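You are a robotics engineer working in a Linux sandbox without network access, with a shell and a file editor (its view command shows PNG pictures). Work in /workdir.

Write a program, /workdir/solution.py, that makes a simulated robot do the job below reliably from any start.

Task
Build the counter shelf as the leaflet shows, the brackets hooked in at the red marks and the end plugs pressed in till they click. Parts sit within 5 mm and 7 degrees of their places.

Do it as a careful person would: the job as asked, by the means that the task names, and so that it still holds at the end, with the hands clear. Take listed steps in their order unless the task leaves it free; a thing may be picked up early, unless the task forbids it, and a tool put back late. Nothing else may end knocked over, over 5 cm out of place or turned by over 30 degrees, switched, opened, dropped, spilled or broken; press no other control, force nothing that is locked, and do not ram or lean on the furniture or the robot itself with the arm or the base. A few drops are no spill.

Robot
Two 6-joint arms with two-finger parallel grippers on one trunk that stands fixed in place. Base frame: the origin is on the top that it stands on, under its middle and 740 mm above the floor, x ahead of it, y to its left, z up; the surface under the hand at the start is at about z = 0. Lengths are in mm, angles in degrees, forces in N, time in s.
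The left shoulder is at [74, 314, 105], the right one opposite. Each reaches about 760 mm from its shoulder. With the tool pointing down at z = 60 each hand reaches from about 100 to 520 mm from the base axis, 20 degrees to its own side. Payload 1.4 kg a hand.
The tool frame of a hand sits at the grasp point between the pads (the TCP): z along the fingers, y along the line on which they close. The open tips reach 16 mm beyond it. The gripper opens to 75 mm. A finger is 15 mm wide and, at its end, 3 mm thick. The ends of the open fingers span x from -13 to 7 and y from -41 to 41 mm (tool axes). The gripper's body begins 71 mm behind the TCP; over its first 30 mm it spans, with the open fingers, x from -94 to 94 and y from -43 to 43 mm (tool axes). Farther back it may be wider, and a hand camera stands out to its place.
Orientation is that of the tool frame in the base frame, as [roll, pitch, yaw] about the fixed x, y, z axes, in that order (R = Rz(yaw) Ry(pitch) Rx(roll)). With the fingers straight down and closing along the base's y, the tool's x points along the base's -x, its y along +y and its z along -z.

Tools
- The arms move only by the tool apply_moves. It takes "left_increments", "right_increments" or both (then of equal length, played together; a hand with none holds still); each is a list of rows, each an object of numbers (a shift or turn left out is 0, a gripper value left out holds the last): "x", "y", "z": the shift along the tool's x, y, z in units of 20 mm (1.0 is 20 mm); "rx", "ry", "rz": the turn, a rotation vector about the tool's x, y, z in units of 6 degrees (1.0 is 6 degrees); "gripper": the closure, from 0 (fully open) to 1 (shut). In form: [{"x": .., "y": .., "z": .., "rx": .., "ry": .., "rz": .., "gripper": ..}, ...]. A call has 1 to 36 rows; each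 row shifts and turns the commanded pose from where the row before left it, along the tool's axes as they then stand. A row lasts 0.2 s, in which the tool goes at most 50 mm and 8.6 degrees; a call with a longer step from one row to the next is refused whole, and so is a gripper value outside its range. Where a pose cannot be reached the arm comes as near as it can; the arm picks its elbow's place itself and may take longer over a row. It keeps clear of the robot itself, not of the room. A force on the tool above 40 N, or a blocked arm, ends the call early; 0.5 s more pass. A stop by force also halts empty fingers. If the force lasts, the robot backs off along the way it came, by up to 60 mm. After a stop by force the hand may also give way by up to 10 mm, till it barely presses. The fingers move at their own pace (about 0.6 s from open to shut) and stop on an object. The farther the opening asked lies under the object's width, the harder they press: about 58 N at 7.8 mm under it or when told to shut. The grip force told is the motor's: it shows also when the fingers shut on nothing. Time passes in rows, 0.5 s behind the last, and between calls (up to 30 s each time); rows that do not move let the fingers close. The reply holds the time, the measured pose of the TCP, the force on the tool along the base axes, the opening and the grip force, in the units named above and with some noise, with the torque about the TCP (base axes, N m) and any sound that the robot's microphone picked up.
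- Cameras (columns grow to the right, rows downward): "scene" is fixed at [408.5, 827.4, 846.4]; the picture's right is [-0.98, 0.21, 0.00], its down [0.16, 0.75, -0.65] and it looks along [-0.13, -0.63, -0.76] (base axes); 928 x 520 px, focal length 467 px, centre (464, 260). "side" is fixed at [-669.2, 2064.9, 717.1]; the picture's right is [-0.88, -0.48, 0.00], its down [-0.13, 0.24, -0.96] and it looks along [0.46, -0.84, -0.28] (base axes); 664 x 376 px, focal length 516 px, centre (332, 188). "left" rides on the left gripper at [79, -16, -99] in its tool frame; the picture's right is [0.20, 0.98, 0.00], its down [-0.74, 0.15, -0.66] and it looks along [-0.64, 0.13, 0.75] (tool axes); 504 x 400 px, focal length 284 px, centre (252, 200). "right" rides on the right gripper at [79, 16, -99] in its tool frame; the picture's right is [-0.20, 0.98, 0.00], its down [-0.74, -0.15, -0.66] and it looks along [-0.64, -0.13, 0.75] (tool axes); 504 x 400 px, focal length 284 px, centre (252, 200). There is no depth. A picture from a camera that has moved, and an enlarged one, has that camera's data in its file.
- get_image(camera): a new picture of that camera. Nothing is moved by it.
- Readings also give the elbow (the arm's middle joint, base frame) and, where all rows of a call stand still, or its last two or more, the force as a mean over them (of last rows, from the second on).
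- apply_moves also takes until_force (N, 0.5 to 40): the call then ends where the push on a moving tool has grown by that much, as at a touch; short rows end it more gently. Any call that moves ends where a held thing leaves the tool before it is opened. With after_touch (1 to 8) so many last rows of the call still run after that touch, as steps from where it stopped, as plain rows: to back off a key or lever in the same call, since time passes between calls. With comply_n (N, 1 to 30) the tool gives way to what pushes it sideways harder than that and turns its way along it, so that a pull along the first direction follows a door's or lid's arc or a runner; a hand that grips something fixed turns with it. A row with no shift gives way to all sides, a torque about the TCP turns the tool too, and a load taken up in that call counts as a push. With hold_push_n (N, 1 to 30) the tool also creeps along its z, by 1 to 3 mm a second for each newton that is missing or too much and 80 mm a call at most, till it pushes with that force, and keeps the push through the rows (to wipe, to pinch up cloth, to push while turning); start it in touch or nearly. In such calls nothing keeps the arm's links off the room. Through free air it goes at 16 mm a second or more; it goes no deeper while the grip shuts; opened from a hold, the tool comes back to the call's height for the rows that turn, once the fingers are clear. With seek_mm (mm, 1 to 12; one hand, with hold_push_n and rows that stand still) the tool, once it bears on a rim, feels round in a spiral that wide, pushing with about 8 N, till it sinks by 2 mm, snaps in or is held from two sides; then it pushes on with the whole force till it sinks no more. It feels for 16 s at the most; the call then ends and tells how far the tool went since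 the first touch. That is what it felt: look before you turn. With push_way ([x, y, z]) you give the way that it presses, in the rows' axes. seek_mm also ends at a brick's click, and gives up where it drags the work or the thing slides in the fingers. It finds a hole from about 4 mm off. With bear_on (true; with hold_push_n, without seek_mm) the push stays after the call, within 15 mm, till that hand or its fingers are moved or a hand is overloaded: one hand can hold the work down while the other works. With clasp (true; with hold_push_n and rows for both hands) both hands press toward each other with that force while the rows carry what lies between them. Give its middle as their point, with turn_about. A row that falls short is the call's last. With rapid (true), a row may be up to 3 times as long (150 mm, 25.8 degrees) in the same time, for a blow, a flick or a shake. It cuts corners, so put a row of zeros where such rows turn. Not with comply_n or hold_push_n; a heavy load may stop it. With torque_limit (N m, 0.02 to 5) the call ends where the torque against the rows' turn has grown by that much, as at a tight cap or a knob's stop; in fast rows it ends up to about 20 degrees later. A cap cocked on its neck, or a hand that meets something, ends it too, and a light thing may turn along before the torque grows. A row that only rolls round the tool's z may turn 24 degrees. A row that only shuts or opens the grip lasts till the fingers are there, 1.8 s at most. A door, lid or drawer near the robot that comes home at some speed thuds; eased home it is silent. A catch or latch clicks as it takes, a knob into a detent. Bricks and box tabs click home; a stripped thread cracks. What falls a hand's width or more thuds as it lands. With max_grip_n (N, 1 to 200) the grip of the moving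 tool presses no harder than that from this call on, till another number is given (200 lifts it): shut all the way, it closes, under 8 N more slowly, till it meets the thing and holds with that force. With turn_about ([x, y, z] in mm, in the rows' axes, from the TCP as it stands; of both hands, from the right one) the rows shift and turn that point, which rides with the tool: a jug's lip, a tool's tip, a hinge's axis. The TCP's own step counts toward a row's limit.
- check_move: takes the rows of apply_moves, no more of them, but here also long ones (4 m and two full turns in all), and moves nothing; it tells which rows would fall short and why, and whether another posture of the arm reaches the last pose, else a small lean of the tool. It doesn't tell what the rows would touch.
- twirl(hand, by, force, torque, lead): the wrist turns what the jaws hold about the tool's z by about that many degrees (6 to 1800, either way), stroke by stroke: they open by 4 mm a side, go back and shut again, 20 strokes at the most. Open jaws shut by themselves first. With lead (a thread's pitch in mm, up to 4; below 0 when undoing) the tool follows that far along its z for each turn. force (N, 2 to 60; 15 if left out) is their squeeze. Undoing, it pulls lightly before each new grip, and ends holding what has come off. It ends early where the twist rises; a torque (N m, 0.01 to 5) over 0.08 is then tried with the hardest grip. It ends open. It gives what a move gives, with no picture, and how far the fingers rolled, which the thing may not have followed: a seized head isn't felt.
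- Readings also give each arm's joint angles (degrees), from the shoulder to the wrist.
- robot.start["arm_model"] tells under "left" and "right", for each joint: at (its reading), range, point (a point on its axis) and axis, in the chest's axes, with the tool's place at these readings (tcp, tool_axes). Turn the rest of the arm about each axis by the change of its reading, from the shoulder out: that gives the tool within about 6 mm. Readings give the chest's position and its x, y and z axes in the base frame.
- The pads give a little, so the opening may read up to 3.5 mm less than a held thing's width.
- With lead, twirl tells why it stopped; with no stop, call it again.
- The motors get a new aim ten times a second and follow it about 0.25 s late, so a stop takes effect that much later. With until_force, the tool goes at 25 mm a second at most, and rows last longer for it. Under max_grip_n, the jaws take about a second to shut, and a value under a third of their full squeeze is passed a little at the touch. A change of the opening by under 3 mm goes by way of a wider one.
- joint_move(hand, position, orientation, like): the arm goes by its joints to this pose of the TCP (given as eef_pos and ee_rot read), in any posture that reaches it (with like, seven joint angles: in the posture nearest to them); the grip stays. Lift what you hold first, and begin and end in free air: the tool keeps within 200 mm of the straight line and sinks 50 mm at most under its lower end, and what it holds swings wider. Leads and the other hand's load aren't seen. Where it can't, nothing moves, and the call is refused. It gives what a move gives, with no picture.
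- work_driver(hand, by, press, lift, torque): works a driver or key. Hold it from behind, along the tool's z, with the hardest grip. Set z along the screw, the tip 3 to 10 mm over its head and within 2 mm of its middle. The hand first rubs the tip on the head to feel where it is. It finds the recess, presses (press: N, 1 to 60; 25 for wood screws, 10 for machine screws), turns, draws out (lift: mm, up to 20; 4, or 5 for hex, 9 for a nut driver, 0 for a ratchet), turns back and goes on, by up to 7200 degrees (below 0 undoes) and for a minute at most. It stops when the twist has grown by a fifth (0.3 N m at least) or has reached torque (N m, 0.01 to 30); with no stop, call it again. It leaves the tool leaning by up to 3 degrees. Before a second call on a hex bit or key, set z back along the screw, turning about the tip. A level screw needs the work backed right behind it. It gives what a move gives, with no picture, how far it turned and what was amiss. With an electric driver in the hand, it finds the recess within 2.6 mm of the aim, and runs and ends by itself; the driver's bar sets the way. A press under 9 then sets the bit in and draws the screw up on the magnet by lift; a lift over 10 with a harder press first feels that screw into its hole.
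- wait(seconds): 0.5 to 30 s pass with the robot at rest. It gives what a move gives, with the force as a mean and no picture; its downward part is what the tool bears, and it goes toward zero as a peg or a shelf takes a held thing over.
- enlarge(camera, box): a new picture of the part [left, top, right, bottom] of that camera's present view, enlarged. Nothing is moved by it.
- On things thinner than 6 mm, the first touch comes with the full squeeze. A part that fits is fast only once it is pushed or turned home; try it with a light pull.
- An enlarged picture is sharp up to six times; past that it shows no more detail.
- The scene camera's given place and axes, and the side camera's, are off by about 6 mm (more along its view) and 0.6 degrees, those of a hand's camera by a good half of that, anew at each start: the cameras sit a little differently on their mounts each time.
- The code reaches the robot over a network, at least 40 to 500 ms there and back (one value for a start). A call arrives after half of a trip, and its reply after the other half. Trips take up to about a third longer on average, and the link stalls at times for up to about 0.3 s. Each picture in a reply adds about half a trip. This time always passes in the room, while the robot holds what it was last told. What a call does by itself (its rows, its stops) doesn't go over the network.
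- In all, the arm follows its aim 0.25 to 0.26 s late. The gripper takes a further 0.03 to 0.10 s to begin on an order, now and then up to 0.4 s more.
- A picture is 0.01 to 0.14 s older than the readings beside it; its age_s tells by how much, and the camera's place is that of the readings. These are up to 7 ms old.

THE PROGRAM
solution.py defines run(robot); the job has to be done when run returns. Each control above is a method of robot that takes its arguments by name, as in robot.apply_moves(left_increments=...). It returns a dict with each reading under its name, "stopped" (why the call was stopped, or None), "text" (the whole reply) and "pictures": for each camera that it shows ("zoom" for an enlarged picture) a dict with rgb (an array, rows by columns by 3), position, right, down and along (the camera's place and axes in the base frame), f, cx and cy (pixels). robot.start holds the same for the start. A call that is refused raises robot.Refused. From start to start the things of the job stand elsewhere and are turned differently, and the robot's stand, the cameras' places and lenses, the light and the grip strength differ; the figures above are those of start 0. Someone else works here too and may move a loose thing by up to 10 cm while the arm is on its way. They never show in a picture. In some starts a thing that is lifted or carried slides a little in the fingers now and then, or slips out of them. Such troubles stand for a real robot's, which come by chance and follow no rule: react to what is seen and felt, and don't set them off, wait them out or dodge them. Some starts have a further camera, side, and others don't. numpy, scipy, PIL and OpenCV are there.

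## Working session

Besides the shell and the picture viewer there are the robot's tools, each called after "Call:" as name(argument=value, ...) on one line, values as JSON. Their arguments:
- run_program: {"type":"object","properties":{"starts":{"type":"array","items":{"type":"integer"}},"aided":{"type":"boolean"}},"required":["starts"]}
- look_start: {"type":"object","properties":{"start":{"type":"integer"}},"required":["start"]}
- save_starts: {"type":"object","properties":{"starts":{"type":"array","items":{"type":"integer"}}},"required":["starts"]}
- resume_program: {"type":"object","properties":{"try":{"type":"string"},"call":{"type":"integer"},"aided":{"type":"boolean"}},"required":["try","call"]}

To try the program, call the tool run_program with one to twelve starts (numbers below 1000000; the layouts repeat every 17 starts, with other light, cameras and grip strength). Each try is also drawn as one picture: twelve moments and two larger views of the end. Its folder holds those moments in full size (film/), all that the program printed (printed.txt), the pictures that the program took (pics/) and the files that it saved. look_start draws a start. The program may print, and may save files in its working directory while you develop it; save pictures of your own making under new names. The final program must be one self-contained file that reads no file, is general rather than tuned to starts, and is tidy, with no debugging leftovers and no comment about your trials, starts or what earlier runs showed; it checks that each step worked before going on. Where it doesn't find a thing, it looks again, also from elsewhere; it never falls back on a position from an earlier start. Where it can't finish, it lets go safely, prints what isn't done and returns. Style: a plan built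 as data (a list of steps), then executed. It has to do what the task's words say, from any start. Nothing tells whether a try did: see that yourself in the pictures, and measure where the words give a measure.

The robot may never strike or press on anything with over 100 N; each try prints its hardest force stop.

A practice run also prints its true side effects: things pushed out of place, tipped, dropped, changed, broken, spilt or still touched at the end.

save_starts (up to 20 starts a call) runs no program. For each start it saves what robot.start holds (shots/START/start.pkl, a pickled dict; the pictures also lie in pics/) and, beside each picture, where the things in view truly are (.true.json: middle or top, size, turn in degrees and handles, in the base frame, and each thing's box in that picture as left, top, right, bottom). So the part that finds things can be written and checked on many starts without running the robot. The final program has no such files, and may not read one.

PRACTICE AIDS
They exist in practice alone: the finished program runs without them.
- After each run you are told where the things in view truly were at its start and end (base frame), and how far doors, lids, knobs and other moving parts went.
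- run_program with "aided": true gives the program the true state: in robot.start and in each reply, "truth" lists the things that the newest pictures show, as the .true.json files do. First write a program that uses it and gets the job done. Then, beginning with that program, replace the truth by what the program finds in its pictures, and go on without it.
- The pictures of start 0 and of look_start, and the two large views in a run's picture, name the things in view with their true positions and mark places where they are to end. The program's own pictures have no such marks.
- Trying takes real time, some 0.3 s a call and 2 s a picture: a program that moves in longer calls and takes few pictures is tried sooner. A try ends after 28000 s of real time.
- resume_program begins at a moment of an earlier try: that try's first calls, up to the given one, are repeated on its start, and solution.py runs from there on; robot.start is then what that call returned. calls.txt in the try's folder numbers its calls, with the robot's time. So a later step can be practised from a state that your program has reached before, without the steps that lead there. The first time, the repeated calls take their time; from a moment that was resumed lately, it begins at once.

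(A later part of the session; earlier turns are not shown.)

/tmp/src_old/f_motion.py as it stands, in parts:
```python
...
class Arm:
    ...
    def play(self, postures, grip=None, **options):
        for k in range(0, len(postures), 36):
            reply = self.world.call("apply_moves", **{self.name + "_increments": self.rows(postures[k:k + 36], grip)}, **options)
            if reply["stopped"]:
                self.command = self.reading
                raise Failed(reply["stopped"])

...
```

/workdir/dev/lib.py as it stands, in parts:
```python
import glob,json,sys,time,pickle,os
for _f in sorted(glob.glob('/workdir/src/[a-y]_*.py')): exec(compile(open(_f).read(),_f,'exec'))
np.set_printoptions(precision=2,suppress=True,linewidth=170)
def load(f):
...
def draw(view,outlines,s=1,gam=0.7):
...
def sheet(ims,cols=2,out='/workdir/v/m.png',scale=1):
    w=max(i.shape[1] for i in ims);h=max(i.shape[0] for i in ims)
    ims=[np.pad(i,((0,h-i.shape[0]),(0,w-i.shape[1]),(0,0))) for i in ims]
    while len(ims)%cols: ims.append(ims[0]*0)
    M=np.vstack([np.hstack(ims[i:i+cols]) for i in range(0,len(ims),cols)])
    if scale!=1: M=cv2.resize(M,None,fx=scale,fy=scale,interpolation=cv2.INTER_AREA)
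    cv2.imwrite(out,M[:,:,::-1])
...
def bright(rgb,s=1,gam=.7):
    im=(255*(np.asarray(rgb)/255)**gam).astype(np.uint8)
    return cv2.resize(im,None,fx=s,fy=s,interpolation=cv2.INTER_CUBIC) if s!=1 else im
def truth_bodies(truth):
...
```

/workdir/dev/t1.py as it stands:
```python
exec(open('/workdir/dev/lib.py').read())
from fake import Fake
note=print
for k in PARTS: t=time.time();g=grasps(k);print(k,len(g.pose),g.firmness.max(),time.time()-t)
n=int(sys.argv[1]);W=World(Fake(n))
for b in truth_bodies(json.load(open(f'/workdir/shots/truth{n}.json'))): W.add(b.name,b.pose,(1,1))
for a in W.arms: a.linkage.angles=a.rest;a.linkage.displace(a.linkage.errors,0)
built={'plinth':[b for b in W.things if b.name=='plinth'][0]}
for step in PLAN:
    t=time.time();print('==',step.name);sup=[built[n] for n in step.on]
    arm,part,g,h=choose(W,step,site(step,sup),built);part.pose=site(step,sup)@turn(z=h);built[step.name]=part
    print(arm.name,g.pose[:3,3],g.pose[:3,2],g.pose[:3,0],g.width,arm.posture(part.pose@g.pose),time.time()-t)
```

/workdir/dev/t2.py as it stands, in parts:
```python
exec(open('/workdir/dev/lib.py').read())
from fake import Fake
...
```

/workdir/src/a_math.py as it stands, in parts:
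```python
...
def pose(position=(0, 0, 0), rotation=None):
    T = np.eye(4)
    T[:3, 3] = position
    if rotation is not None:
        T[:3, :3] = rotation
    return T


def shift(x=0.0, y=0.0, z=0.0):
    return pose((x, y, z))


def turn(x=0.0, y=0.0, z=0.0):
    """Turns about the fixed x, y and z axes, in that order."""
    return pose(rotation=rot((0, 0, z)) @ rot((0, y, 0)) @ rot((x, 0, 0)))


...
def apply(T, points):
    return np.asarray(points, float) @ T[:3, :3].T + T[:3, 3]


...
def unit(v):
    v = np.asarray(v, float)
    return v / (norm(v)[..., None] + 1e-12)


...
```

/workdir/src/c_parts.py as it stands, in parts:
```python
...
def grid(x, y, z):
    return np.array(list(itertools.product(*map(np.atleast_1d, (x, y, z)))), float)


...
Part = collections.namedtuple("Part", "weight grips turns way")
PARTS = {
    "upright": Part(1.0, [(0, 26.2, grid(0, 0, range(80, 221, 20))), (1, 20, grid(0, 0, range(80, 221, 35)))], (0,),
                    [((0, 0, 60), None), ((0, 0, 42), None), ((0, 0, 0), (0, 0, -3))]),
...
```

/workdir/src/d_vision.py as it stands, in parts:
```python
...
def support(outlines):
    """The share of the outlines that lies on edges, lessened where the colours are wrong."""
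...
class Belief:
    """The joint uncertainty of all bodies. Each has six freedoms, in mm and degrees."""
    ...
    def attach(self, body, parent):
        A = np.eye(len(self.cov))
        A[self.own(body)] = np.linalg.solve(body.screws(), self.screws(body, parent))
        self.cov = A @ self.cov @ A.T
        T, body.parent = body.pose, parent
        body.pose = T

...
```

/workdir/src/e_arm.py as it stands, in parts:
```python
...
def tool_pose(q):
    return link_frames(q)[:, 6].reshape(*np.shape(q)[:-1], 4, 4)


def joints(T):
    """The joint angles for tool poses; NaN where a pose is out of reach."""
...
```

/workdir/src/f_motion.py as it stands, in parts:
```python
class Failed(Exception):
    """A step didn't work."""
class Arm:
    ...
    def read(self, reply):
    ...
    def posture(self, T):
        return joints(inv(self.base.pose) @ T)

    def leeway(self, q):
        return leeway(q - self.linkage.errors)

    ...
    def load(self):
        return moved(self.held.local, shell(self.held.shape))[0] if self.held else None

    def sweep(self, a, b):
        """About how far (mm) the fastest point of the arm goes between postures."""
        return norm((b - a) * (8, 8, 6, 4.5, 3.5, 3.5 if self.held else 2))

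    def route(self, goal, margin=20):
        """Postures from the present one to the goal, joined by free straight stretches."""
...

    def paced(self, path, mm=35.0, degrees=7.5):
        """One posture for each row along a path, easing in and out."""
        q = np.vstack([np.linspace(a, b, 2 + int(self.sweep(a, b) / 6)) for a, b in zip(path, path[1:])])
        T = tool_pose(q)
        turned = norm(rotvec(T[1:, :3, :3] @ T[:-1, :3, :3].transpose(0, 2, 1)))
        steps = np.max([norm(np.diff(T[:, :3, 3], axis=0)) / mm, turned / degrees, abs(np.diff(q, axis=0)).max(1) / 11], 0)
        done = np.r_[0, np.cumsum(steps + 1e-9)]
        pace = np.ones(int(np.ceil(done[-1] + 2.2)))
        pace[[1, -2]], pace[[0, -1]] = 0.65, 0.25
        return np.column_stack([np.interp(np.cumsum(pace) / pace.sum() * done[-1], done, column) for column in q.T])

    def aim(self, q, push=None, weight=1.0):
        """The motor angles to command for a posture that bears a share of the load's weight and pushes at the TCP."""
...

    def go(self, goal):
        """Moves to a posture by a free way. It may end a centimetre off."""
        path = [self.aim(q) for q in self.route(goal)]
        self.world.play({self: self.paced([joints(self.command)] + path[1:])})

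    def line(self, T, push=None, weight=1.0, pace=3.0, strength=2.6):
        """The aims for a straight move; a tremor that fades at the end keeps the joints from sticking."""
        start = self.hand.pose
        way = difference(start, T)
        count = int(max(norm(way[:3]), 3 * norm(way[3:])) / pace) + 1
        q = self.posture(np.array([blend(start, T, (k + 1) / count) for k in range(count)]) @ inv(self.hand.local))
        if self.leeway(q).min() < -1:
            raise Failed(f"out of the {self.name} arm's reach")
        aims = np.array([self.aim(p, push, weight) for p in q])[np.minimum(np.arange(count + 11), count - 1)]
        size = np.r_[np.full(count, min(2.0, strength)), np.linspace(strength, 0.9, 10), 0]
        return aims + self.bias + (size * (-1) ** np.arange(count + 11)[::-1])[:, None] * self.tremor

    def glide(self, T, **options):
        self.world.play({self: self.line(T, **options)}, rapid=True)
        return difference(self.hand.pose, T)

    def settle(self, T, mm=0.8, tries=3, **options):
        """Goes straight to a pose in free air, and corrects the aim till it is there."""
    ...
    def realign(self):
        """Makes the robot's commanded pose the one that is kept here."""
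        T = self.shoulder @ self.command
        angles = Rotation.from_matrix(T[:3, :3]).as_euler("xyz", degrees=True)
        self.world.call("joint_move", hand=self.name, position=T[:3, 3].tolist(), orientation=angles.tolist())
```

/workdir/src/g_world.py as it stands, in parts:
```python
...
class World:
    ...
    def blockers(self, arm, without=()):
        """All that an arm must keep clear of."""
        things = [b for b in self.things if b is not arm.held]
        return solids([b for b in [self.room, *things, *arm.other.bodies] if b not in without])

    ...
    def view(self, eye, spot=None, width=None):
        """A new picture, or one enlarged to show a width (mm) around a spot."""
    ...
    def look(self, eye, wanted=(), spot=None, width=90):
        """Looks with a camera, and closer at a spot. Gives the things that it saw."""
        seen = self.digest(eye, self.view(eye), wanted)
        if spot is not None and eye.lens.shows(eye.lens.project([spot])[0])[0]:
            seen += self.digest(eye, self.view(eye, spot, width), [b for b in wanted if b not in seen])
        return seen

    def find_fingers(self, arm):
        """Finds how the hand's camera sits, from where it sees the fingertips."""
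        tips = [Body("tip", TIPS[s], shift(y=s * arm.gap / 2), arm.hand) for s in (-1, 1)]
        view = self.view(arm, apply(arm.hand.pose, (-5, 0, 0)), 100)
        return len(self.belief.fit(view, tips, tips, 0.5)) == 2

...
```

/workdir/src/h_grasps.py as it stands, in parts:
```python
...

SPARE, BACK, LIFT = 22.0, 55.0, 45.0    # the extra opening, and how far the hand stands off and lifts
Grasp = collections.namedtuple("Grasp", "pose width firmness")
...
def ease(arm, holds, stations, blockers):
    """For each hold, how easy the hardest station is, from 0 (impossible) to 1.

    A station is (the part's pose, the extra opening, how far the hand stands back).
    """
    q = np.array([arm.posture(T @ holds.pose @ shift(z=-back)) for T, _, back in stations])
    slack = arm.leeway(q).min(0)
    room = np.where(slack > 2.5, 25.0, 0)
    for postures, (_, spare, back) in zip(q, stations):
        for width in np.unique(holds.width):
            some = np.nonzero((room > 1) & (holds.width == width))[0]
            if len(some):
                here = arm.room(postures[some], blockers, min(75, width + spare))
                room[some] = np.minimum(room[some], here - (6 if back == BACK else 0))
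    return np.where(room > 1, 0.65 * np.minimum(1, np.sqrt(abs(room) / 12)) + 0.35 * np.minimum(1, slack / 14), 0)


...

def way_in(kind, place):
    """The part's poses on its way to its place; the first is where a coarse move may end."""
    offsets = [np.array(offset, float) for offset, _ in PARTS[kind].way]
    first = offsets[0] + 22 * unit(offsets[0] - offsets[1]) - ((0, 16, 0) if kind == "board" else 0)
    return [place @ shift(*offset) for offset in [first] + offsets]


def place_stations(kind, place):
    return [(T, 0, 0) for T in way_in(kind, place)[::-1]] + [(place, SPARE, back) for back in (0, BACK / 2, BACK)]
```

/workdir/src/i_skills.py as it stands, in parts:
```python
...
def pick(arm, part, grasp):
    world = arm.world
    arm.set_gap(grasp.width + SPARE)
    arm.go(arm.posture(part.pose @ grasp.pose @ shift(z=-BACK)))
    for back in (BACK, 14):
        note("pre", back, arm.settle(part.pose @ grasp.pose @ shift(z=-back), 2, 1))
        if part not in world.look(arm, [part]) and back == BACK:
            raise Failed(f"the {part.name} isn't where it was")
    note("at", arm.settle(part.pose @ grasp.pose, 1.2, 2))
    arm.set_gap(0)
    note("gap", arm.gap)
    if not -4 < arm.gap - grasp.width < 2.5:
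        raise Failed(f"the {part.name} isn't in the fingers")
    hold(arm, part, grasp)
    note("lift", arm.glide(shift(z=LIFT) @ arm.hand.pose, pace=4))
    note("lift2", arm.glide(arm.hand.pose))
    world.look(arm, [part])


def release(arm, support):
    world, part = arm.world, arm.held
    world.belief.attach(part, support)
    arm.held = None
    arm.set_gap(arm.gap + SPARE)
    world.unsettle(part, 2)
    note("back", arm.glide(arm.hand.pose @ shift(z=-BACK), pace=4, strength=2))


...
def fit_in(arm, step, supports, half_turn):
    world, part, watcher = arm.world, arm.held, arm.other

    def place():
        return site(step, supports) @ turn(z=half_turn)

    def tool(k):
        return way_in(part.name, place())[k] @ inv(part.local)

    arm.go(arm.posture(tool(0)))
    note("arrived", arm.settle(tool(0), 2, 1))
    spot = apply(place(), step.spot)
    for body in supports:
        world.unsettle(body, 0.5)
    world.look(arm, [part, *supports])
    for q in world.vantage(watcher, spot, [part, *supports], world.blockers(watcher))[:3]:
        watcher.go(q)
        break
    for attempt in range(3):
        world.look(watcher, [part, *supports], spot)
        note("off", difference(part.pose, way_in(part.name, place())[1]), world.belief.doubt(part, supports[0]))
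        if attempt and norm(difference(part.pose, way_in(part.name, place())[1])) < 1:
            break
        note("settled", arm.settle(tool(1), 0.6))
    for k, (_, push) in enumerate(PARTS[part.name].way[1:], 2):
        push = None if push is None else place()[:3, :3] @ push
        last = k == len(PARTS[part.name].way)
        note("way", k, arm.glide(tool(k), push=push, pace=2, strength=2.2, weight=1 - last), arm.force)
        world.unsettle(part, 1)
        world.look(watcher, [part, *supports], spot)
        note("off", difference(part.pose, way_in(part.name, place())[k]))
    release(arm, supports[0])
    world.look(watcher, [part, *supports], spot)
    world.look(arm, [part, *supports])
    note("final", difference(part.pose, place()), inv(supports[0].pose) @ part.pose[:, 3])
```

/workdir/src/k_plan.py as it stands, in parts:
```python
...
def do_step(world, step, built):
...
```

```bash
cd /workdir; export OMP_NUM_THREADS=1
python3 - <<'E'
import re
p='src/h_grasps.py';s=open(p).read()
s=s.replace("SPARE, BACK, LIFT = 22.0, 55.0, 45.0","SPARE, BACK, LIFT = 22.0, 34.0, 40.0")
s=s.replace("here - (6 if back == BACK else 0)","here - (2 if back == BACK else 0)")
i=s.index('def way_in');j=s.index('def place_stations')
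s=s[:i]+'''def way_in(kind, place):
    """The part's poses on its way to its place."""
    return [place @ shift(*offset) for offset, _ in PARTS[kind].way]


'''+s[j:]
open(p,'w').write(s)
p='src/f_motion.py';s=open(p).read()
s=s.replace('''    def go(self, goal):
        """Moves to a posture by a free way. It may end a centimetre off."""
        path = [self.aim(q) for q in self.route(goal)]
        self.world.play({self: self.paced([joints(self.command)] + path[1:])})
''','''    def stand_off(self, T):
        """A pose near T, and in a straight line from it, that leaves room for a coarse move."""
        offsets = 32 * unit(grid(*[(0, -1, 1)] * 3))
        q = self.posture(np.array([[shift(*offset * share) @ T for offset in offsets] for share in (0.15, 0.3, 0.5, 0.75, 1)]))
        within = self.leeway(q) > 1.5
        room = np.full(within.shape, -99.0)
        room[within] = self.room(q[within], self.world.blockers(self), load=self.load())
        score = np.where(np.minimum.accumulate(room) > room[0, 0] - 0.5, np.minimum(room, 21), -99) - 0.3 * np.arange(5)[:, None]
        share, k = np.unravel_index(score.argmax(), score.shape)
        return self.base.pose @ tool_pose(q[share, k]) if score.max() > -50 else T

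    def go(self, goal):
        """Moves to a posture by a free way. It may end some millimetres off."""
        if self.room(self.q, self.world.blockers(self), load=self.load())[0] < 14:
            self.glide(self.stand_off(self.hand.pose), pace=4, strength=1.6)
        aims = self.paced([self.aim(q) for q in self.route(goal)])
        lead, step = np.nan_to_num(joints(self.command) - self.motors).clip(-FRICTION, FRICTION), np.diff(aims, axis=0, prepend=aims[:1])
        for k in range(len(aims)):
            lead = (lead + 3 * step[max(k, 1)]).clip(-FRICTION, FRICTION)
            aims[k] += lead
        self.world.play({self: aims})
''')
open(p,'w').write(s)
p='src/i_skills.py';s=open(p).read()
s=s.replace("arm.go(arm.posture(part.pose @ grasp.pose @ shift(z=-BACK)))\n    for back in (BACK, 14):\n        note(\"pre\", back, arm.settle(part.pose @ grasp.pose @ shift(z=-back), 2, 1))\n        if part not in world.look(arm, [part]) and back == BACK:\n            raise Failed(f\"the {part.name} isn't where it was\")\n",
'''arm.go(arm.posture(arm.stand_off(part.pose @ grasp.pose @ shift(z=-BACK))))
    if part not in world.look(arm, [part]):
        raise Failed(f"the {part.name} isn't where it was")
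    note("pre", arm.settle(part.pose @ grasp.pose @ shift(z=-BACK + 8), 2, 1))
    world.look(arm, [part])
''')
s=s.replace('''    arm.go(arm.posture(tool(0)))
    note("arrived", arm.settle(tool(0), 2, 1))
''','''    arm.go(arm.posture(arm.stand_off(tool(0))))
''')
s=s.replace("place())[1]","place())[0]").replace("arm.settle(tool(1), 0.6)","arm.settle(tool(0), 0.6)").replace("way[1:], 2)","way[1:], 1)").replace("last = k == len(PARTS[part.name].way)","last = k == len(PARTS[part.name].way) - 1")
open(p,'w').write(s)
E
cat > dev/h.py <<'E'
# dev harness: builds prog from src, logs to log.txt, saves overlays and checkpoints
import os
os.environ['OMP_NUM_THREADS']='1'
import sys,json,pickle,time,glob,traceback,types
prog=types.ModuleType('prog');sys.modules['prog']=prog
for _f in sorted(glob.glob('/workdir/src/[a-y]_*.py')): exec(compile(open(_f).read(),_f,'exec'),prog.__dict__)
globals().update({k:v for k,v in prog.__dict__.items() if not k.startswith('__')})
cv2.setNumThreads(1)
_l=open('/workdir/dev/lib.py').read();exec(_l[_l.index('np.set_print'):])
START=int(os.getcwd().split('start')[-1]) if 'start' in os.getcwd() else 0
LOG=open('log.txt','a',buffering=1);ST=dict(calls=0,clock=0,pic=0,cpu=time.process_time())
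def fmt(w):
    if isinstance(w,(float,np.floating)): return f'{w:.2f}'
    if isinstance(w,np.ndarray): return '['+' '.join(f'{v:.1f}' for v in w.ravel())+']'
    return str(w)
def note(*w): print(f"{ST['clock']:5.0f} c{ST['calls']}",*map(fmt,w),file=LOG)
prog.note=note
class Proxy:
    def __init__(s,r): s.r=r;s.start=r.start;s.Refused=r.Refused;s.last=r.start
    def __getattr__(s,n):
        def f(**k):
            ST['calls']+=1;r=getattr(s.r,n)(**k);ST['clock']=r.get('clock',ST['clock']);s.last=r
            if r.get('stopped'): note('STOPPED',n,r['stopped'])
            for ln in r['text'].split('\n'):
                if any(w in ln.lower() for w in('click','thud','sound','crack')): note('SOUND',ln[:150])
            return r
        return f
_fit=Belief.fit;SEEN=[]
def fit(self,view,bodies,*a,**k):
    o=_fit(self,view,bodies,*a,**k);SEEN.extend(o);return o
Belief.fit=fit
def overlay(view,outl,tag=''):
    ST['pic']+=1;im=draw(view,outl);os.makedirs('o',exist_ok=True)
    cv2.putText(im,f"{ST['pic']} {view.camera.name} {tag}",(4,14),0,.5,(255,255,0),1);cv2.imwrite(f"o/{ST['pic']:03}.jpg",im[:,:,::-1],[1,90])
_dig=World.digest
def digest(self,eye,view,wanted=(),*a,**k):
    SEEN.clear();t=time.process_time();seen=_dig(self,eye,view,wanted,*a,**k);overlay(view,SEEN)
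    note(f"  pic{ST['pic']}",view.camera.name,f'{time.process_time()-t:.1f}s',' '.join(f"{'*' if o.body in wanted else ''}{o.body.name[:3]}{support([o]):.1f}" for o in SEEN),*['MISS '+b.name for b in wanted if b not in seen])
    return seen
World.digest=digest
NAMED={**{('S',k):v for k,v in SHAPES.items()},**{('F',k):v for k,v in FINGERS.items()},('P',0):PALM};IDS={id(v):k for k,v in NAMED.items()}
def save(name,*state):
    class P(pickle.Pickler):
        def persistent_id(s,o): return ('R',0) if isinstance(o,Proxy) else IDS.get(id(o))
    P(open(f'ck_{name}.pkl','wb')).dump((dict(ST),state));note('CHECKPOINT',name,'cpu',time.process_time()-ST['cpu'])
def restore(path,robot):
    class U(pickle.Unpickler):
        def persistent_load(s,k): return robot if k==('R',0) else NAMED[k]
    st,state=U(open(path,'rb')).load();st.pop('cpu');ST.update(st);return state
def truth_world(robot):
    W=World(robot)
    for b in truth_bodies(json.load(open(f'/workdir/shots/truth{START%17}.json'))): W.add(b.name,b.pose,(1.5,1.5,.5,.3,.3,.6) if b.name in FIXTURES else (2,2,.7,1,1,1.5))
    c=np.mean([b.middle for b in W.things if 'tray' in b.name],0)
    if not any(b.name=='leaflet' for b in W.things): W.add('leaflet',shift(c[0]+130,c[1])@turn(z=-90),(1,1))
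    return W
def run(robot):
    try: main(Proxy(robot))
    except Exception: note(traceback.format_exc())
    note('END cpu',time.process_time()-ST['cpu'])
E
cat > solution.py <<'E'
exec(open('/workdir/dev/h.py').read())
def main(robot):
    W=truth_world(robot)
    for a in W.arms:
        T=a.hand.pose.copy();T[2,3]=165;W.play({a:a.paced([a.aim(a.q),a.aim(a.posture(T))])})
        note('fingers',W.find_fingers(a),a.camera.local[:3,3])
        W.look(a)
        a.go(a.rest);a.realign();note('rest',a.q-a.rest,a.hand.pose[:3,3])
        W.look(a)
    W.look(W)
    built={'plinth':[b for b in W.things if b.name=='plinth'][0]}
    for k,step in enumerate(PLAN[:4]):
        save(k,W,built);note('=====',step.name)
        do_step(W,step,built)
    save(k+1,W,built)
E
sed -i 's/^BACK=32//; /^def way_in/d' dev/t2.py; timeout 300 python3 dev/t1.py 7 2>&1 | cut -c1-170 | grep -v "^left \[.*\] [0-9]* 0 \|^right \[.*\] [0-9]* 0 " | tail -50
```

```text
upright 400 0.9910968692624343 0.10149359703063965
bracket 1310 0.9993855968612826 0.4947781562805176
board 302 0.8393006764297317 0.15253853797912598
rail 978 0.9964243686601887 0.3308849334716797
plug 1728 0.9988702029290769 0.27655458450317383
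== left upright
right [ 379. -201.   28.] 39 12 2.9804230047481224 0.6095617424639337 0.9381020313525124 0.9637082152554202
right [  0.    -5.91 121.04] [ 0.    0.98 -0.17] [ 0.   -0.17 -0.98] 26.2 [ 75.24  43.16  70.39  13.69 -71.69  35.82] 0.09231901168823242
== right upright
left [381. 330.  28.] 22 2 3.0916032638904243 0.7600671096090712 0.9144440117509336 0.9598701366549529
left [  0.  -6. 120.] [0. 1. 0.] [ 0.  0. -1.] 26.2 [-71.2   19.37 126.58 -52.97  71.18  -2.82] 0.03276205062866211
== lower left bracket
left [313. 383.  35.] 118 34 3.4728468220415625 1.0 1.0 0.9728468220415624
left [468. 383.  35.] 67 19 3.4728468220415625 1.0 1.0 0.9728468220415624
left [  0.  -69.   -7.8] [ 0.    0.5  -0.87] [ 0.   -0.87 -0.5 ] 13.6 [-32.82 -22.95 127.81  50.13  15.25 -29.42] 0.19718551635742188
== lower right bracket
left [468. 383.  35.] 91 37 3.4728468220415625 1.0 1.0 0.9728468220415624
right [ 466. -254.   35.] 93 38 3.4728468220415625 1.0 1.0 0.9728468220415624
right [  0.  -69.   -7.8] [ 0.    0.5  -0.87] [ 0.   -0.87 -0.5 ] 13.6 [ 56.15   2.05 106.7   54.07 -23.77  52.51] 0.1517188549041748
== lower board
Traceback (most recent call last):
  File "/workdir/dev/t1.py", line 11, in <module>
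    arm,part,g,h=choose(W,step,site(step,sup),built);part.pose=site(step,sup)@turn(z=h);built[step.name]=part
                 ~~~~~~^^^^^^^^^^^^^^^^^^^^^^^^^^^^^
  File "/workdir/src/k_plan.py", line 40, in choose
    raise Failed("no way to hold it")
Failed: no way to hold it
```

Call:
run_program(starts=[7])

```text
start 7: the program ran to its end; ended at 46 s after 25 calls; force stops 0; side effects: cs post is still touched; picture: runs/017_start7/film.png
truly, at the start (base frame, mm): shelf plinth middle [296.0, 70.0, 35.0], turned -90.0 degrees; slotted upright middle [381.0, 330.0, 28.0], turned -90.0 degrees; hook bracket middle [313.0, 383.0, 35.0], turned -90.0 degrees; hook bracket middle [468.0, 383.0, 35.0], turned -90.0 degrees; shelf board middle [381.0, 490.0, 56.0], turned -180.0 degrees; front rail middle [401.0, 433.0, 24.0], turned 0.0 degrees; slotted upright middle [379.0, -201.0, 28.0], turned -90.0 degrees; hook bracket middle [353.0, -127.0, 7.0], turned -30.0 degrees; hook bracket middle [466.0, -254.0, 35.0], turned -90.0 degrees; shelf board middle [379.0, -361.0, 56.0], turned 0.0 degrees; front rail middle [399.0, -304.0, 24.0], turned 0.0 degrees; end plug middle [147.0, 396.0, 12.0], turned 160.0 degrees; end plug middle [244.0, -308.0, 20.0], turned -90.0 degrees; shelf parts tray middle [379.0, -279.0, 21.0], turned -90.0 degrees; shelf parts tray middle [381.0, 408.0, 21.0], turned -90.0 degrees; counter shelf leaflet middle [512.0, 70.0, 133.0], turned -90.0 degrees
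truly, at the end (base frame, mm): shelf plinth middle [296.0, 70.0, 35.0], turned -90.0 degrees; slotted upright middle [381.0, 330.0, 28.0], turned -90.0 degrees; hook bracket middle [313.0, 383.0, 35.0], turned -90.0 degrees; hook bracket middle [468.0, 383.0, 35.0], turned -90.0 degrees; shelf board middle [381.0, 490.0, 56.0], turned -180.0 degrees; front rail middle [401.0, 433.0, 24.0], turned 0.0 degrees; slotted upright middle [385.0, -200.0, 56.0], turned -90.0 degrees; hook bracket middle [353.0, -127.0, 7.0], turned -30.0 degrees; hook bracket middle [466.0, -254.0, 35.0], turned -90.0 degrees; shelf board middle [379.0, -361.0, 56.0], turned 0.0 degrees; front rail middle [399.0, -304.0, 24.0], turned 0.0 degrees; end plug middle [147.0, 396.0, 12.0], turned 160.0 degrees; end plug middle [244.0, -308.0, 20.0], turned -90.0 degrees; shelf parts tray middle [379.0, -279.0, 21.0], turned -90.0 degrees; counter shelf leaflet middle [512.0, 70.0, 133.0], turned -90.0 degrees; shelf parts tray middle [381.0, 408.0, 21.0], turned -90.0 degrees
```

```bash
cd /workdir; cat runs/017_start7/log.txt | cut -c1-200; cat runs/017_start7/calls.txt | cut -c1-100 | head -30; cat dev/mont.py
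```

```text
    2 c2 fingers True [79.0 -16.1 -100.4]
    2 c3   pic1 left 0.5s pli1.0 upr0.7 bra0.6 bra0.8 rai0.9 lef0.7 boa0.9
    7 c5 rest [-0.5 -0.5 -0.2 0.4 0.4 0.3] [266.1 413.9 372.0]
    7 c6   pic2 left 0.0s 
    9 c8 fingers True [79.7 16.5 -100.0]
    9 c9   pic3 right 0.4s upr0.7 bra0.6 bra0.8 rai0.9 rig0.6 boa0.9
   14 c11 rest [0.3 -0.7 0.4 0.1 -0.0 -0.1] [258.5 -416.4 369.9]
   14 c12   pic4 right 0.0s 
   14 c13   pic5 scene 1.0s pli0.5 upr0.6 bra0.7 bra0.7 boa0.9 rai0.9 upr0.7 bra0.7 bra0.7 boa0.8 rai0.8 plu0.9 plu0.7 rig0.6 lef0.6
   14 c13 CHECKPOINT 0 cpu 2.86
   14 c13 ===== left upright
   14 c13 left [381.2 331.5 28.2] 22 0 0.00 0.68 0.00 0.86
   14 c13 right [378.8 -202.6 28.3] 39 12 3.04 0.63 0.94 0.98
   14 c13 grasp right [0.0 -5.9 141.0] [0.0 1.0 -0.2] [0.0 -0.2 -1.0] 26.20
   21 c16   pic6 right 0.5s pli0.6 *upr0.8 bra0.8 bra0.8 boa0.7 rai0.9 rig0.7
   27 c17 pre [1.1 2.1 -2.5 0.2 -0.1 -0.3]
   27 c18   pic7 right 0.2s pli0.6 *upr0.8 bra0.7 bra1.0 boa0.5 rai0.8 rig0.7
   36 c20 at [0.7 -0.7 0.4 -0.0 -0.1 -0.0]
   37 c21 gap 25.90
   42 c22 lift [-3.1 -0.1 9.9 0.2 -0.5 -0.0]
   45 c23 lift2 [-2.2 -0.7 2.7 -0.0 0.3 0.1]
   45 c24   pic8 right 0.5s pli0.6 bra0.7 bra0.9 boa0.6 rai0.9 rig0.8 *upr0.9
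   45 c25 Traceback (most recent call last):
  File "<string>", line 57, in run
  File "solution.py", line 14, in main
    do_step(W,step,built)
    ~~~~~~~^^^^^^^^^^^^^^
  File "/workdir/src/k_plan.py", line 49, in do_step
    fit_in(arm, step, supports, half_turn)
    ~~~~~~^^^^^^^^^^^^^^^^^^^^^^^^^^^^^^^^
  File "/workdir/src/i_skills.py", line 72, in fit_in
    arm.go(arm.posture(arm.stand_off(tool(0))))
    ~~~~~~^^^^^^^^^^^^^^^^^^^^^^^^^^^^^^^^^^^^^
  File "/workdir/src/f_motion.py", line 191, in go
    self.world.play({self: aims})
    ~~~~~~~~~~~~~~~^^^^^^^^^^^^^^
  File "/workdir/src/g_world.py", line 52, in play
    stopped = self.call("apply_moves", **moves, **options)["stopped"]
              ~~~~~~~~~^^^^^^^^^^^^^^^^^^^^^^^^^^^^^^^^^^^
  File "/workdir/src/g_world.py", line 37, in call
    reply = getattr(self.robot, name)(**arguments)
  File "<string>", line 22, in f
           ~~~~~~~~~~~~^^
Refused: row 3 steps farther than a row can; nothing moved

   45 c25 END cpu 4.58
1 1.9 s apply_moves
2 2.1 s enlarge
3 2.5 s get_image
4 6.2 s apply_moves
5 7.2 s joint_move
6 7.4 s get_image
7 9.0 s apply_moves
8 9.2 s enlarge
9 9.7 s get_image
10 13.4 s apply_moves
11 14.2 s joint_move
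12 14.5 s get_image
13 14.8 s get_image
14 17.1 s apply_moves
15 20.7 s apply_moves
16 20.9 s get_image
17 27.1 s apply_moves
18 27.2 s get_image
19 32.5 s apply_moves
20 35.6 s apply_moves
21 36.7 s apply_moves
22 41.8 s apply_moves
23 44.9 s apply_moves
24 45.1 s get_image
import sys
from PIL import Image, ImageDraw
def mont(out,files,cols=3,rot=0,scale=1.0):
    ims=[Image.open(f).convert('RGB').rotate(rot,expand=True) for f in files]
    ims=[i.resize((int(i.width*scale),int(i.height*scale)),Image.LANCZOS) for i in ims]
    w=max(i.width for i in ims);h=max(i.height for i in ims)
    M=Image.new('RGB',(w*min(cols,len(ims)),h*((len(ims)+cols-1)//cols)))
    for k,(i,f) in enumerate(zip(ims,files)):
        ImageDraw.Draw(i).text((2,2),f.split('/')[-1],fill=(255,255,0))
        M.paste(i,((k%cols)*w,(k//cols)*h))
    M.save(out)
if __name__=='__main__':
    mont('/workdir/v/m.png',sys.argv[4:],int(sys.argv[1]),int(sys.argv[2]),float(sys.argv[3]))
```

```bash
cd /workdir; export OMP_NUM_THREADS=1
python3 - <<'E'
p='src/f_motion.py';s=open(p).read()
i=s.index("        aims = self.paced([self.aim(q) for q in self.route(goal)])");j=s.index("    def line(")
s=s[:i]+"        self.world.play({self: self.paced(self.route(goal))})\n\n"+s[j:]
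s=s.replace('''        """One posture for each row along a path, easing in and out."""
        q = np.vstack([np.linspace(a, b, 2 + int(self.sweep(a, b) / 6)) for a, b in zip(path, path[1:])])
''','''        """The aims for a path, easing in and out. Each joint is led by as much as it trails."""
        path = [self.aim(q) for q in path]
        q = np.vstack([np.linspace(a, b, 2 + int(self.sweep(a, b) / 6)) for a, b in zip(path, path[1:])])
        lead = np.nan_to_num(joints(self.command) - self.motors).clip(-FRICTION, FRICTION)
        for k, step in enumerate(np.diff(q, axis=0, prepend=q[:1])):
            lead = (lead + 3 * step).clip(-FRICTION, FRICTION)
            q[k] += lead
''')
s=s.replace("degrees=7.5","degrees=7.0")
open(p,'w').write(s)
p='dev/h.py';s=open(p).read()
s=s.replace("NAMED={","""_play=World.play;REC=[]
def play(self,aims,**k):
    try: _play(self,aims,**k)
    finally:
        for a,x in aims.items():
            REC.append((ST['calls'],a.name,a.held and a.held.name,bool(k.get('rapid')),x[-1],a.motors,a.force,a.held and a.held.local))
            note('    mv',a.name[0],len(x),'lag',a.motors-x[-1],'F',a.force)
World.play=play
NAMED={""").replace("    note('END cpu'","    pickle.dump(REC,open('rec.pkl','wb'));note('END cpu'")
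open(p,'w').write(s)
E
sed -i 's/a.paced(\[a.aim(a.q),a.aim(a.posture(T))\])/a.paced([a.q,a.posture(T)])/' solution.py; python3 dev/mont.py 2 0 1 runs/017_start7/o/00{1,6,7,8}.jpg
```

```text
(no output)
```

View /workdir/v/m.png

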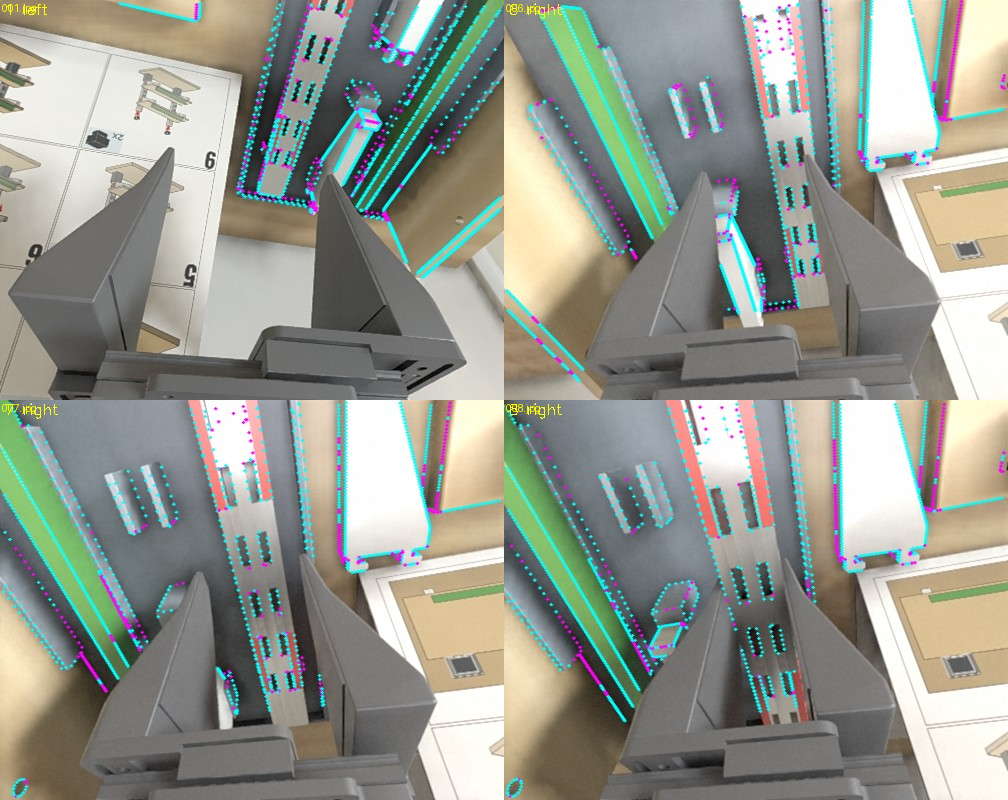

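Call:
run_program(starts=[7])

```text
start 7: the program ran to its end; ended at 120 s after 55 calls; force stops 0; side effects: none; picture: runs/018_start7/film.png
truly, at the start (base frame, mm): shelf plinth middle [296.0, 70.0, 35.0], turned -90.0 degrees; slotted upright middle [381.0, 330.0, 28.0], turned -90.0 degrees; hook bracket middle [313.0, 383.0, 35.0], turned -90.0 degrees; hook bracket middle [468.0, 383.0, 35.0], turned -90.0 degrees; shelf board middle [381.0, 490.0, 56.0], turned -180.0 degrees; front rail middle [401.0, 433.0, 24.0], turned 0.0 degrees; slotted upright middle [379.0, -201.0, 28.0], turned -90.0 degrees; hook bracket middle [353.0, -127.0, 7.0], turned -30.0 degrees; hook bracket middle [466.0, -254.0, 35.0], turned -90.0 degrees; shelf board middle [379.0, -361.0, 56.0], turned 0.0 degrees; front rail middle [399.0, -304.0, 24.0], turned 0.0 degrees; end plug middle [147.0, 396.0, 12.0], turned 160.0 degrees; end plug middle [244.0, -308.0, 20.0], turned -90.0 degrees; shelf parts tray middle [379.0, -279.0, 21.0], turned -90.0 degrees; shelf parts tray middle [381.0, 408.0, 21.0], turned -90.0 degrees; counter shelf leaflet middle [512.0, 70.0, 133.0], turned -90.0 degrees
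truly, at the end (base frame, mm): shelf plinth middle [296.0, 70.0, 35.0], turned -90.0 degrees; slotted upright middle [381.0, 330.0, 28.0], turned -90.0 degrees; hook bracket middle [313.0, 383.0, 35.0], turned -90.0 degrees; hook bracket middle [468.0, 383.0, 35.0], turned -90.0 degrees; shelf board middle [381.0, 490.0, 56.0], turned -180.0 degrees; front rail middle [401.0, 433.0, 24.0], turned 0.0 degrees; slotted upright middle [351.0, 190.0, 158.0], turned -90.0 degrees; hook bracket middle [353.0, -127.0, 7.0], turned -30.0 degrees; hook bracket middle [466.0, -254.0, 35.0], turned -90.0 degrees; shelf board middle [379.0, -361.0, 56.0], turned 0.0 degrees; front rail middle [399.0, -304.0, 24.0], turned 0.0 degrees; end plug middle [147.0, 396.0, 12.0], turned 160.0 degrees; end plug middle [244.0, -308.0, 20.0], turned -90.0 degrees; shelf parts tray middle [381.0, 408.0, 21.0], turned -90.0 degrees; counter shelf leaflet middle [512.0, 70.0, 133.0], turned -90.0 degrees
```

```bash
cd /workdir; tail -n +14 runs/018_start7/log.txt | cut -c1-180
```

```text
   15 c13 CHECKPOINT 0 cpu 2.85
   15 c13 ===== left upright
   15 c13 left [380.7 330.9 28.4] 22 0 0.00 0.74 0.00 0.86
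   15 c13 right [378.8 -202.4 28.3] 39 12 3.04 0.63 0.95 0.98
   15 c13 grasp right [0.0 -5.9 141.0] [0.0 1.0 -0.2] [0.0 -0.2 -1.0] 26.20
   21 c15     mv r 15 lag [-0.5 -1.3 1.5 -1.4 -1.0 -1.0] F [-3.2 -1.3 -0.5]
   21 c16   pic6 right 0.5s pli0.7 *upr0.8 bra0.8 bra0.9 boa0.7 rai1.0 rig0.7
   28 c17     mv r 24 lag [-0.1 -0.2 -0.2 0.4 -0.1 -0.3] F [0.3 -0.4 -0.1]
   28 c17 pre [1.0 1.4 -2.0 0.1 -0.2 -0.2]
   28 c18   pic7 right 0.2s pli0.6 *upr0.8 bra0.6 bra0.9 boa0.4 rai0.8 rig0.7
   33 c19     mv r 21 lag [-0.2 0.2 -0.3 0.5 0.1 -0.5] F [0.9 0.1 -0.3]
   36 c20     mv r 12 lag [-0.1 0.2 -0.0 0.2 0.2 -0.3] F [1.1 0.0 -0.3]
   36 c20 at [0.6 -0.5 1.5 -0.1 -0.3 0.0]
   37 c21 gap 25.90
   42 c22     mv r 22 lag [-0.1 1.6 0.4 -1.3 -0.1 -0.3] F [0.3 -0.3 -2.7]
   42 c22 lift [-2.1 0.1 10.2 0.3 -0.5 -0.0]
   46 c23     mv r 12 lag [-0.1 0.4 0.5 -0.9 -0.1 -0.2] F [0.0 0.0 -1.9]
   46 c23 lift2 [-1.0 -0.2 2.4 0.1 0.3 -0.0]
   46 c24   pic8 right 0.5s pli0.7 bra0.7 bra0.8 boa0.5 rai0.9 rig0.8 *upr0.8
   54 c25     mv r 32 lag [-0.3 -0.7 -0.5 4.2 -0.0 -0.4] F [-0.3 -1.9 -2.6]
   54 c26   pic9 right 0.0s *upr0.9 MISS plinth
   60 c27     mv l 26 lag [5.7 -2.4 -4.5 -5.8 2.6 7.1] F [-1.2 0.7 0.4]
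   60 c28   pic10 left 0.5s *pli0.8 upr0.8 bra1.0 *upr0.9 lef0.7
   60 c29   pic11 left 0.1s pli0.9 upr0.9
   60 c29 off [2.4 6.1 -8.2 1.5 -0.5 -0.2] 1.54
   64 c30     mv r 14 lag [0.0 0.8 0.9 1.0 1.0 0.2] F [0.7 -1.8 -2.7]
   68 c31     mv r 14 lag [0.0 0.8 1.1 1.3 1.1 0.0] F [0.4 -0.3 -2.8]
   72 c32     mv r 14 lag [0.1 1.0 0.9 1.1 1.2 0.2] F [0.0 0.1 -1.8]
   72 c32 settled [1.0 -1.6 1.8 -0.1 -0.1 -0.2]
   72 c33   pic12 left 0.2s *pli0.7 upr0.8 bra0.4 bra1.0 rai1.0 *upr0.9 lef0.6
   72 c34   pic13 left 0.1s pli0.8 upr1.0
   72 c34 off [1.3 -3.5 0.6 -0.1 0.0 -0.4] 1.25
   76 c35     mv r 13 lag [0.1 1.3 0.5 1.5 1.2 0.4] F [0.5 0.5 -2.0]
   79 c36     mv r 12 lag [0.1 1.4 1.1 1.1 1.1 -0.0] F [0.5 2.6 -0.9]
   82 c37     mv r 13 lag [-0.0 1.6 0.9 1.3 1.0 0.0] F [-1.1 2.5 -1.7]
   82 c37 settled [-1.4 0.4 2.2 0.3 -0.0 0.2]
   82 c38   pic14 left 0.2s *pli0.8 upr0.8 bra0.5 bra1.0 rai1.0 *upr0.9 lef0.7
   82 c39   pic15 left 0.1s pli0.9 upr0.8
   82 c39 off [-1.2 0.7 2.4 0.3 -0.0 0.2] 1.18
   86 c40     mv r 12 lag [-0.1 1.8 1.2 0.8 1.1 -0.0] F [0.0 2.3 -1.1]
   90 c41     mv r 13 lag [-0.1 1.9 0.8 1.2 1.1 0.1] F [0.4 2.5 -1.9]
   93 c42     mv r 12 lag [-0.1 1.6 1.5 1.1 1.1 -0.2] F [-0.4 1.7 -2.0]
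   93 c42 settled [0.4 1.5 1.3 0.6 -0.1 -0.0]
   98 c43     mv r 20 lag [-0.1 1.5 0.7 1.5 1.3 -0.2] F [0.2 0.1 -2.8]
   98 c43 way 1 [-0.1 -0.3 -4.1 -0.3 -0.0 -0.1] [0.2 0.1 -2.8]
   98 c44   pic16 left 0.3s *pli0.8 upr0.8 bra1.0 rai1.0 lef0.7 *upr0.9
   98 c45   pic17 left 0.1s pli0.9 upr0.9
   98 c45 off [-0.4 -1.1 -4.2 -0.3 -0.1 -0.1]
  106 c46     mv r 35 lag [-0.2 -0.4 -0.6 0.2 -0.2 -0.2] F [0.1 1.8 1.6]
  106 c46 way 2 [-0.3 0.2 -8.9 -0.4 -0.3 -0.4] [0.1 1.8 1.6]
  106 c47   pic18 left 0.3s *pli0.8 upr0.8 bra1.0 rai0.9 lef0.8 *upr0.9
  106 c48   pic19 left 0.1s pli0.9 upr0.9
  106 c48 off [-0.4 -1.3 -9.3 -0.6 -0.2 -0.3]
  113 c50     mv r 20 lag [-0.1 1.5 0.4 -0.2 0.6 -0.3] F [1.1 1.7 0.9]
  113 c50 back [-1.2 -3.0 -3.4 -1.1 0.2 0.0]
  113 c51   pic20 left 0.2s *pli0.8 upr0.8 bra0.9 rai0.9 *upr0.8 lef0.7
  113 c52   pic21 left 0.2s pli0.9 upr0.9
  113 c53   pic22 right 0.1s *upr0.8 MISS plinth
  113 c53 final [-0.5 -1.0 -5.0 -0.2 0.2 0.1] [-121.0 55.5 22.0 1.0]
  119 c54     mv l 19 lag [4.6 -1.9 -3.7 -4.4 -1.5 5.1] F [-0.5 0.6 -0.4]
  119 c55     mv l 25 lag [3.9 45.0 14.2 11.5 -41.1 -78.4] F [-0.5 0.6 -0.4]
  119 c55 Traceback (most recent call last):
  File "<string>", line 65, in run
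  File "solution.py", line 14, in main
    do_step(W,step,built)
    ~~~~~~~^^^^^^^^^^^^^^
  File "/workdir/src/k_plan.py", line 52, in do_step
    park(arm)
    ~~~~^^^^^
  File "/workdir/src/i_skills.py", line 11, in park
    arm.go(arm.rest)
    ~~~~~~^^^^^^^^^^
  File "/workdir/src/f_motion.py", line 191, in go
    self.world.play({self: self.paced(self.route(goal))})
    ~~~~~~~~~~~~~~~^^^^^^^^^^^^^^^^^^^^^^^^^^^^^^^^^^^^^^
  File "<string>", line 43, in play
  File "/workdir/src/g_world.py", line 52, in play
    stopped = self.call("apply_moves", **moves, **options)["stopped"]
              ~~~~~~~~~^^^^^^^^^^^^^^^^^^^^^^^^^^^^^^^^^^^
  File "/workdir/src/g_world.py", line 37, in call
    reply = getattr(self.robot, name)(**arguments)
  File "<string>", line 22, in f
           ~~~~~~~~~~~~^^
Refused: row 1 steps farther than a row can; nothing moved

  119 c55 END cpu 7.81
```

```bash
cd /workdir; python3 - <<'E'
p='dev/h.py';s=open(p).read()
s=s.replace("            if r.get('stopped')","            print(ST['calls'],n,r['text'].replace('\\n',' | '),file=TXT)\n            if r.get('stopped')").replace("ST=dict(calls","TXT=open('text.txt','a',buffering=1);ST=dict(calls")
open(p,'w').write(s)
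E
python3 dev/mont.py 2 0 1 runs/018_start7/o/0{14,15,20,21}.jpg
```

```text
(no output)
```

View /workdir/v/m.png

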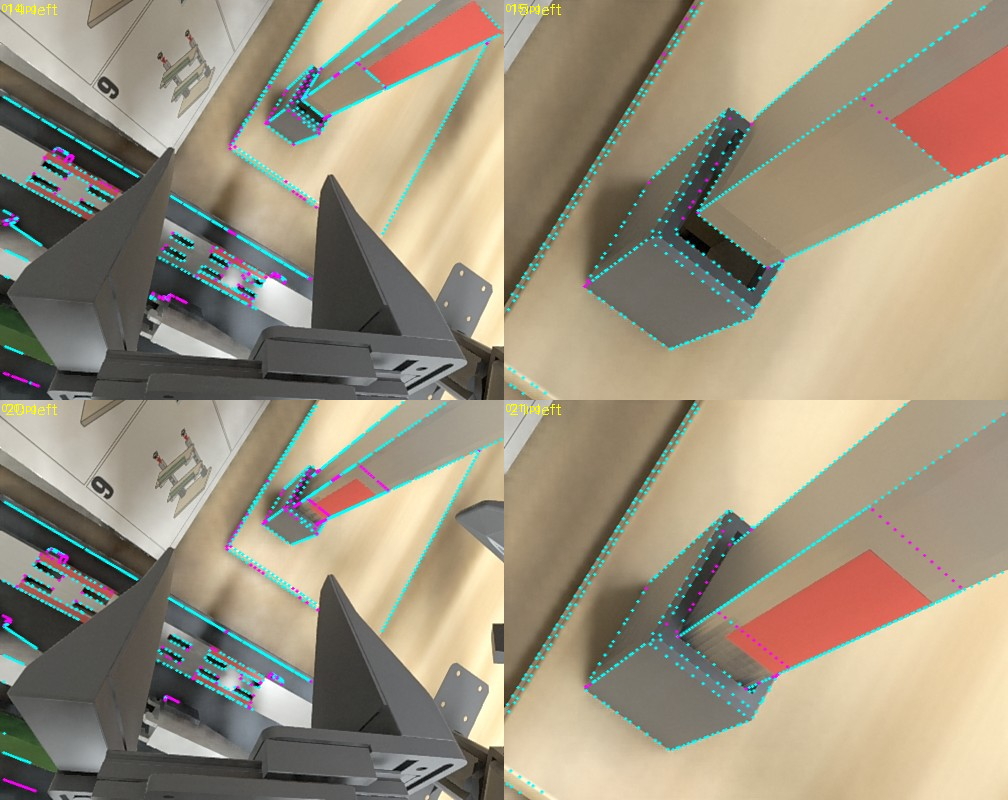

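```bash
cd /workdir; python3 - <<'E'
p='dev/h.py';s=open(p).read()
s=s.replace("    cv2.putText(im,","    cv2.imwrite(f\"o/{ST['pic']:03}r.jpg\",view.rgb[:,:,::-1].astype(np.uint8),[1,96]);pickle.dump(dict(f=view.f,c=view.centre,C=view.camera.pose,b=[(o.body.name,o.body.pose) for o in outl]),open(f\"o/{ST['pic']:03}.pkl\",'wb'))\n    cv2.putText(im,")
open(p,'w').write(s)
p='src/c_parts.py';s=open(p).read()
s=s.replace('"upright": Part(1.0','"upright": Part(2.2')
open(p,'w').write(s)
p='src/i_skills.py';s=open(p).read()
s=s.replace('''def release(arm, support):
    world, part = arm.world, arm.held
    world.belief.attach(part, support)
''','''def release(arm, support, place):
    world, part = arm.world, arm.held
    world.belief.attach(part, support)
    part.pose = place
''').replace("release(arm, supports[0])","release(arm, supports[0], place())")
open(p,'w').write(s)
E
cat > dev/face.py <<'E'
# rectify a plane of a fitted body: face.py run "pic,body#,axis,value,u0,u1,v0,v1" ...
exec(open('/workdir/dev/lib.py').read())
ims=[]
for a in sys.argv[2:]:
    n,b,ax,val,u0,u1,v0,v1=a.split(',');d=glob.glob(f'/workdir/runs/{sys.argv[1]}*/o/{int(n):03}')if 0 else glob.glob(f'/workdir/runs/{sys.argv[1]}*')[0]+f'/o/{int(n):03}'
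    V=pickle.load(open(d+'.pkl','rb'));im=cv2.imread(d+'r.jpg')[:,:,::-1];T=[p for k,p in V['b'] if k.startswith(b[:3])][int(b[3:] or 0)]
    ax=int(ax);val,u0,u1,v0,v1=map(float,(val,u0,u1,v0,v1));s=min(420/(u1-u0),420/(v1-v0))
    U,W=np.meshgrid(np.arange(u0,u1,1/s),np.arange(v1,v0,-1/s));P=np.zeros((*U.shape,3));o=[k for k in range(3) if k!=ax];P[...,ax]=val;P[...,o[0]]=U;P[...,o[1]]=W
    p=apply(inv(V['C'])@T,P);m=(V['c']+V['f']*p[...,:2]/p[...,2:]).astype(np.float32);r=bright(cv2.remap(np.ascontiguousarray(im),m,None,cv2.INTER_CUBIC)).copy()
    st=5 if s>5 else 10 if s>2.5 else 20
    for u in np.arange(np.ceil(u0/st)*st,u1,st): x=int((u-u0)*s);r[::4,x]=(0,255,255);cv2.putText(r,f'{u:.0f}',(x+1,r.shape[0]-3),0,.35,(255,255,0))
    for v in np.arange(np.ceil(v0/st)*st,v1,st): y=min(r.shape[0]-1,int((v1-v)*s));r[y,::4]=(0,255,255);cv2.putText(r,f'{v:.0f}',(1,y-1),0,.35,(255,255,0))
    ims.append(r)
sheet(ims,min(3,len(ims)))
E
```

```text
(no output)
```

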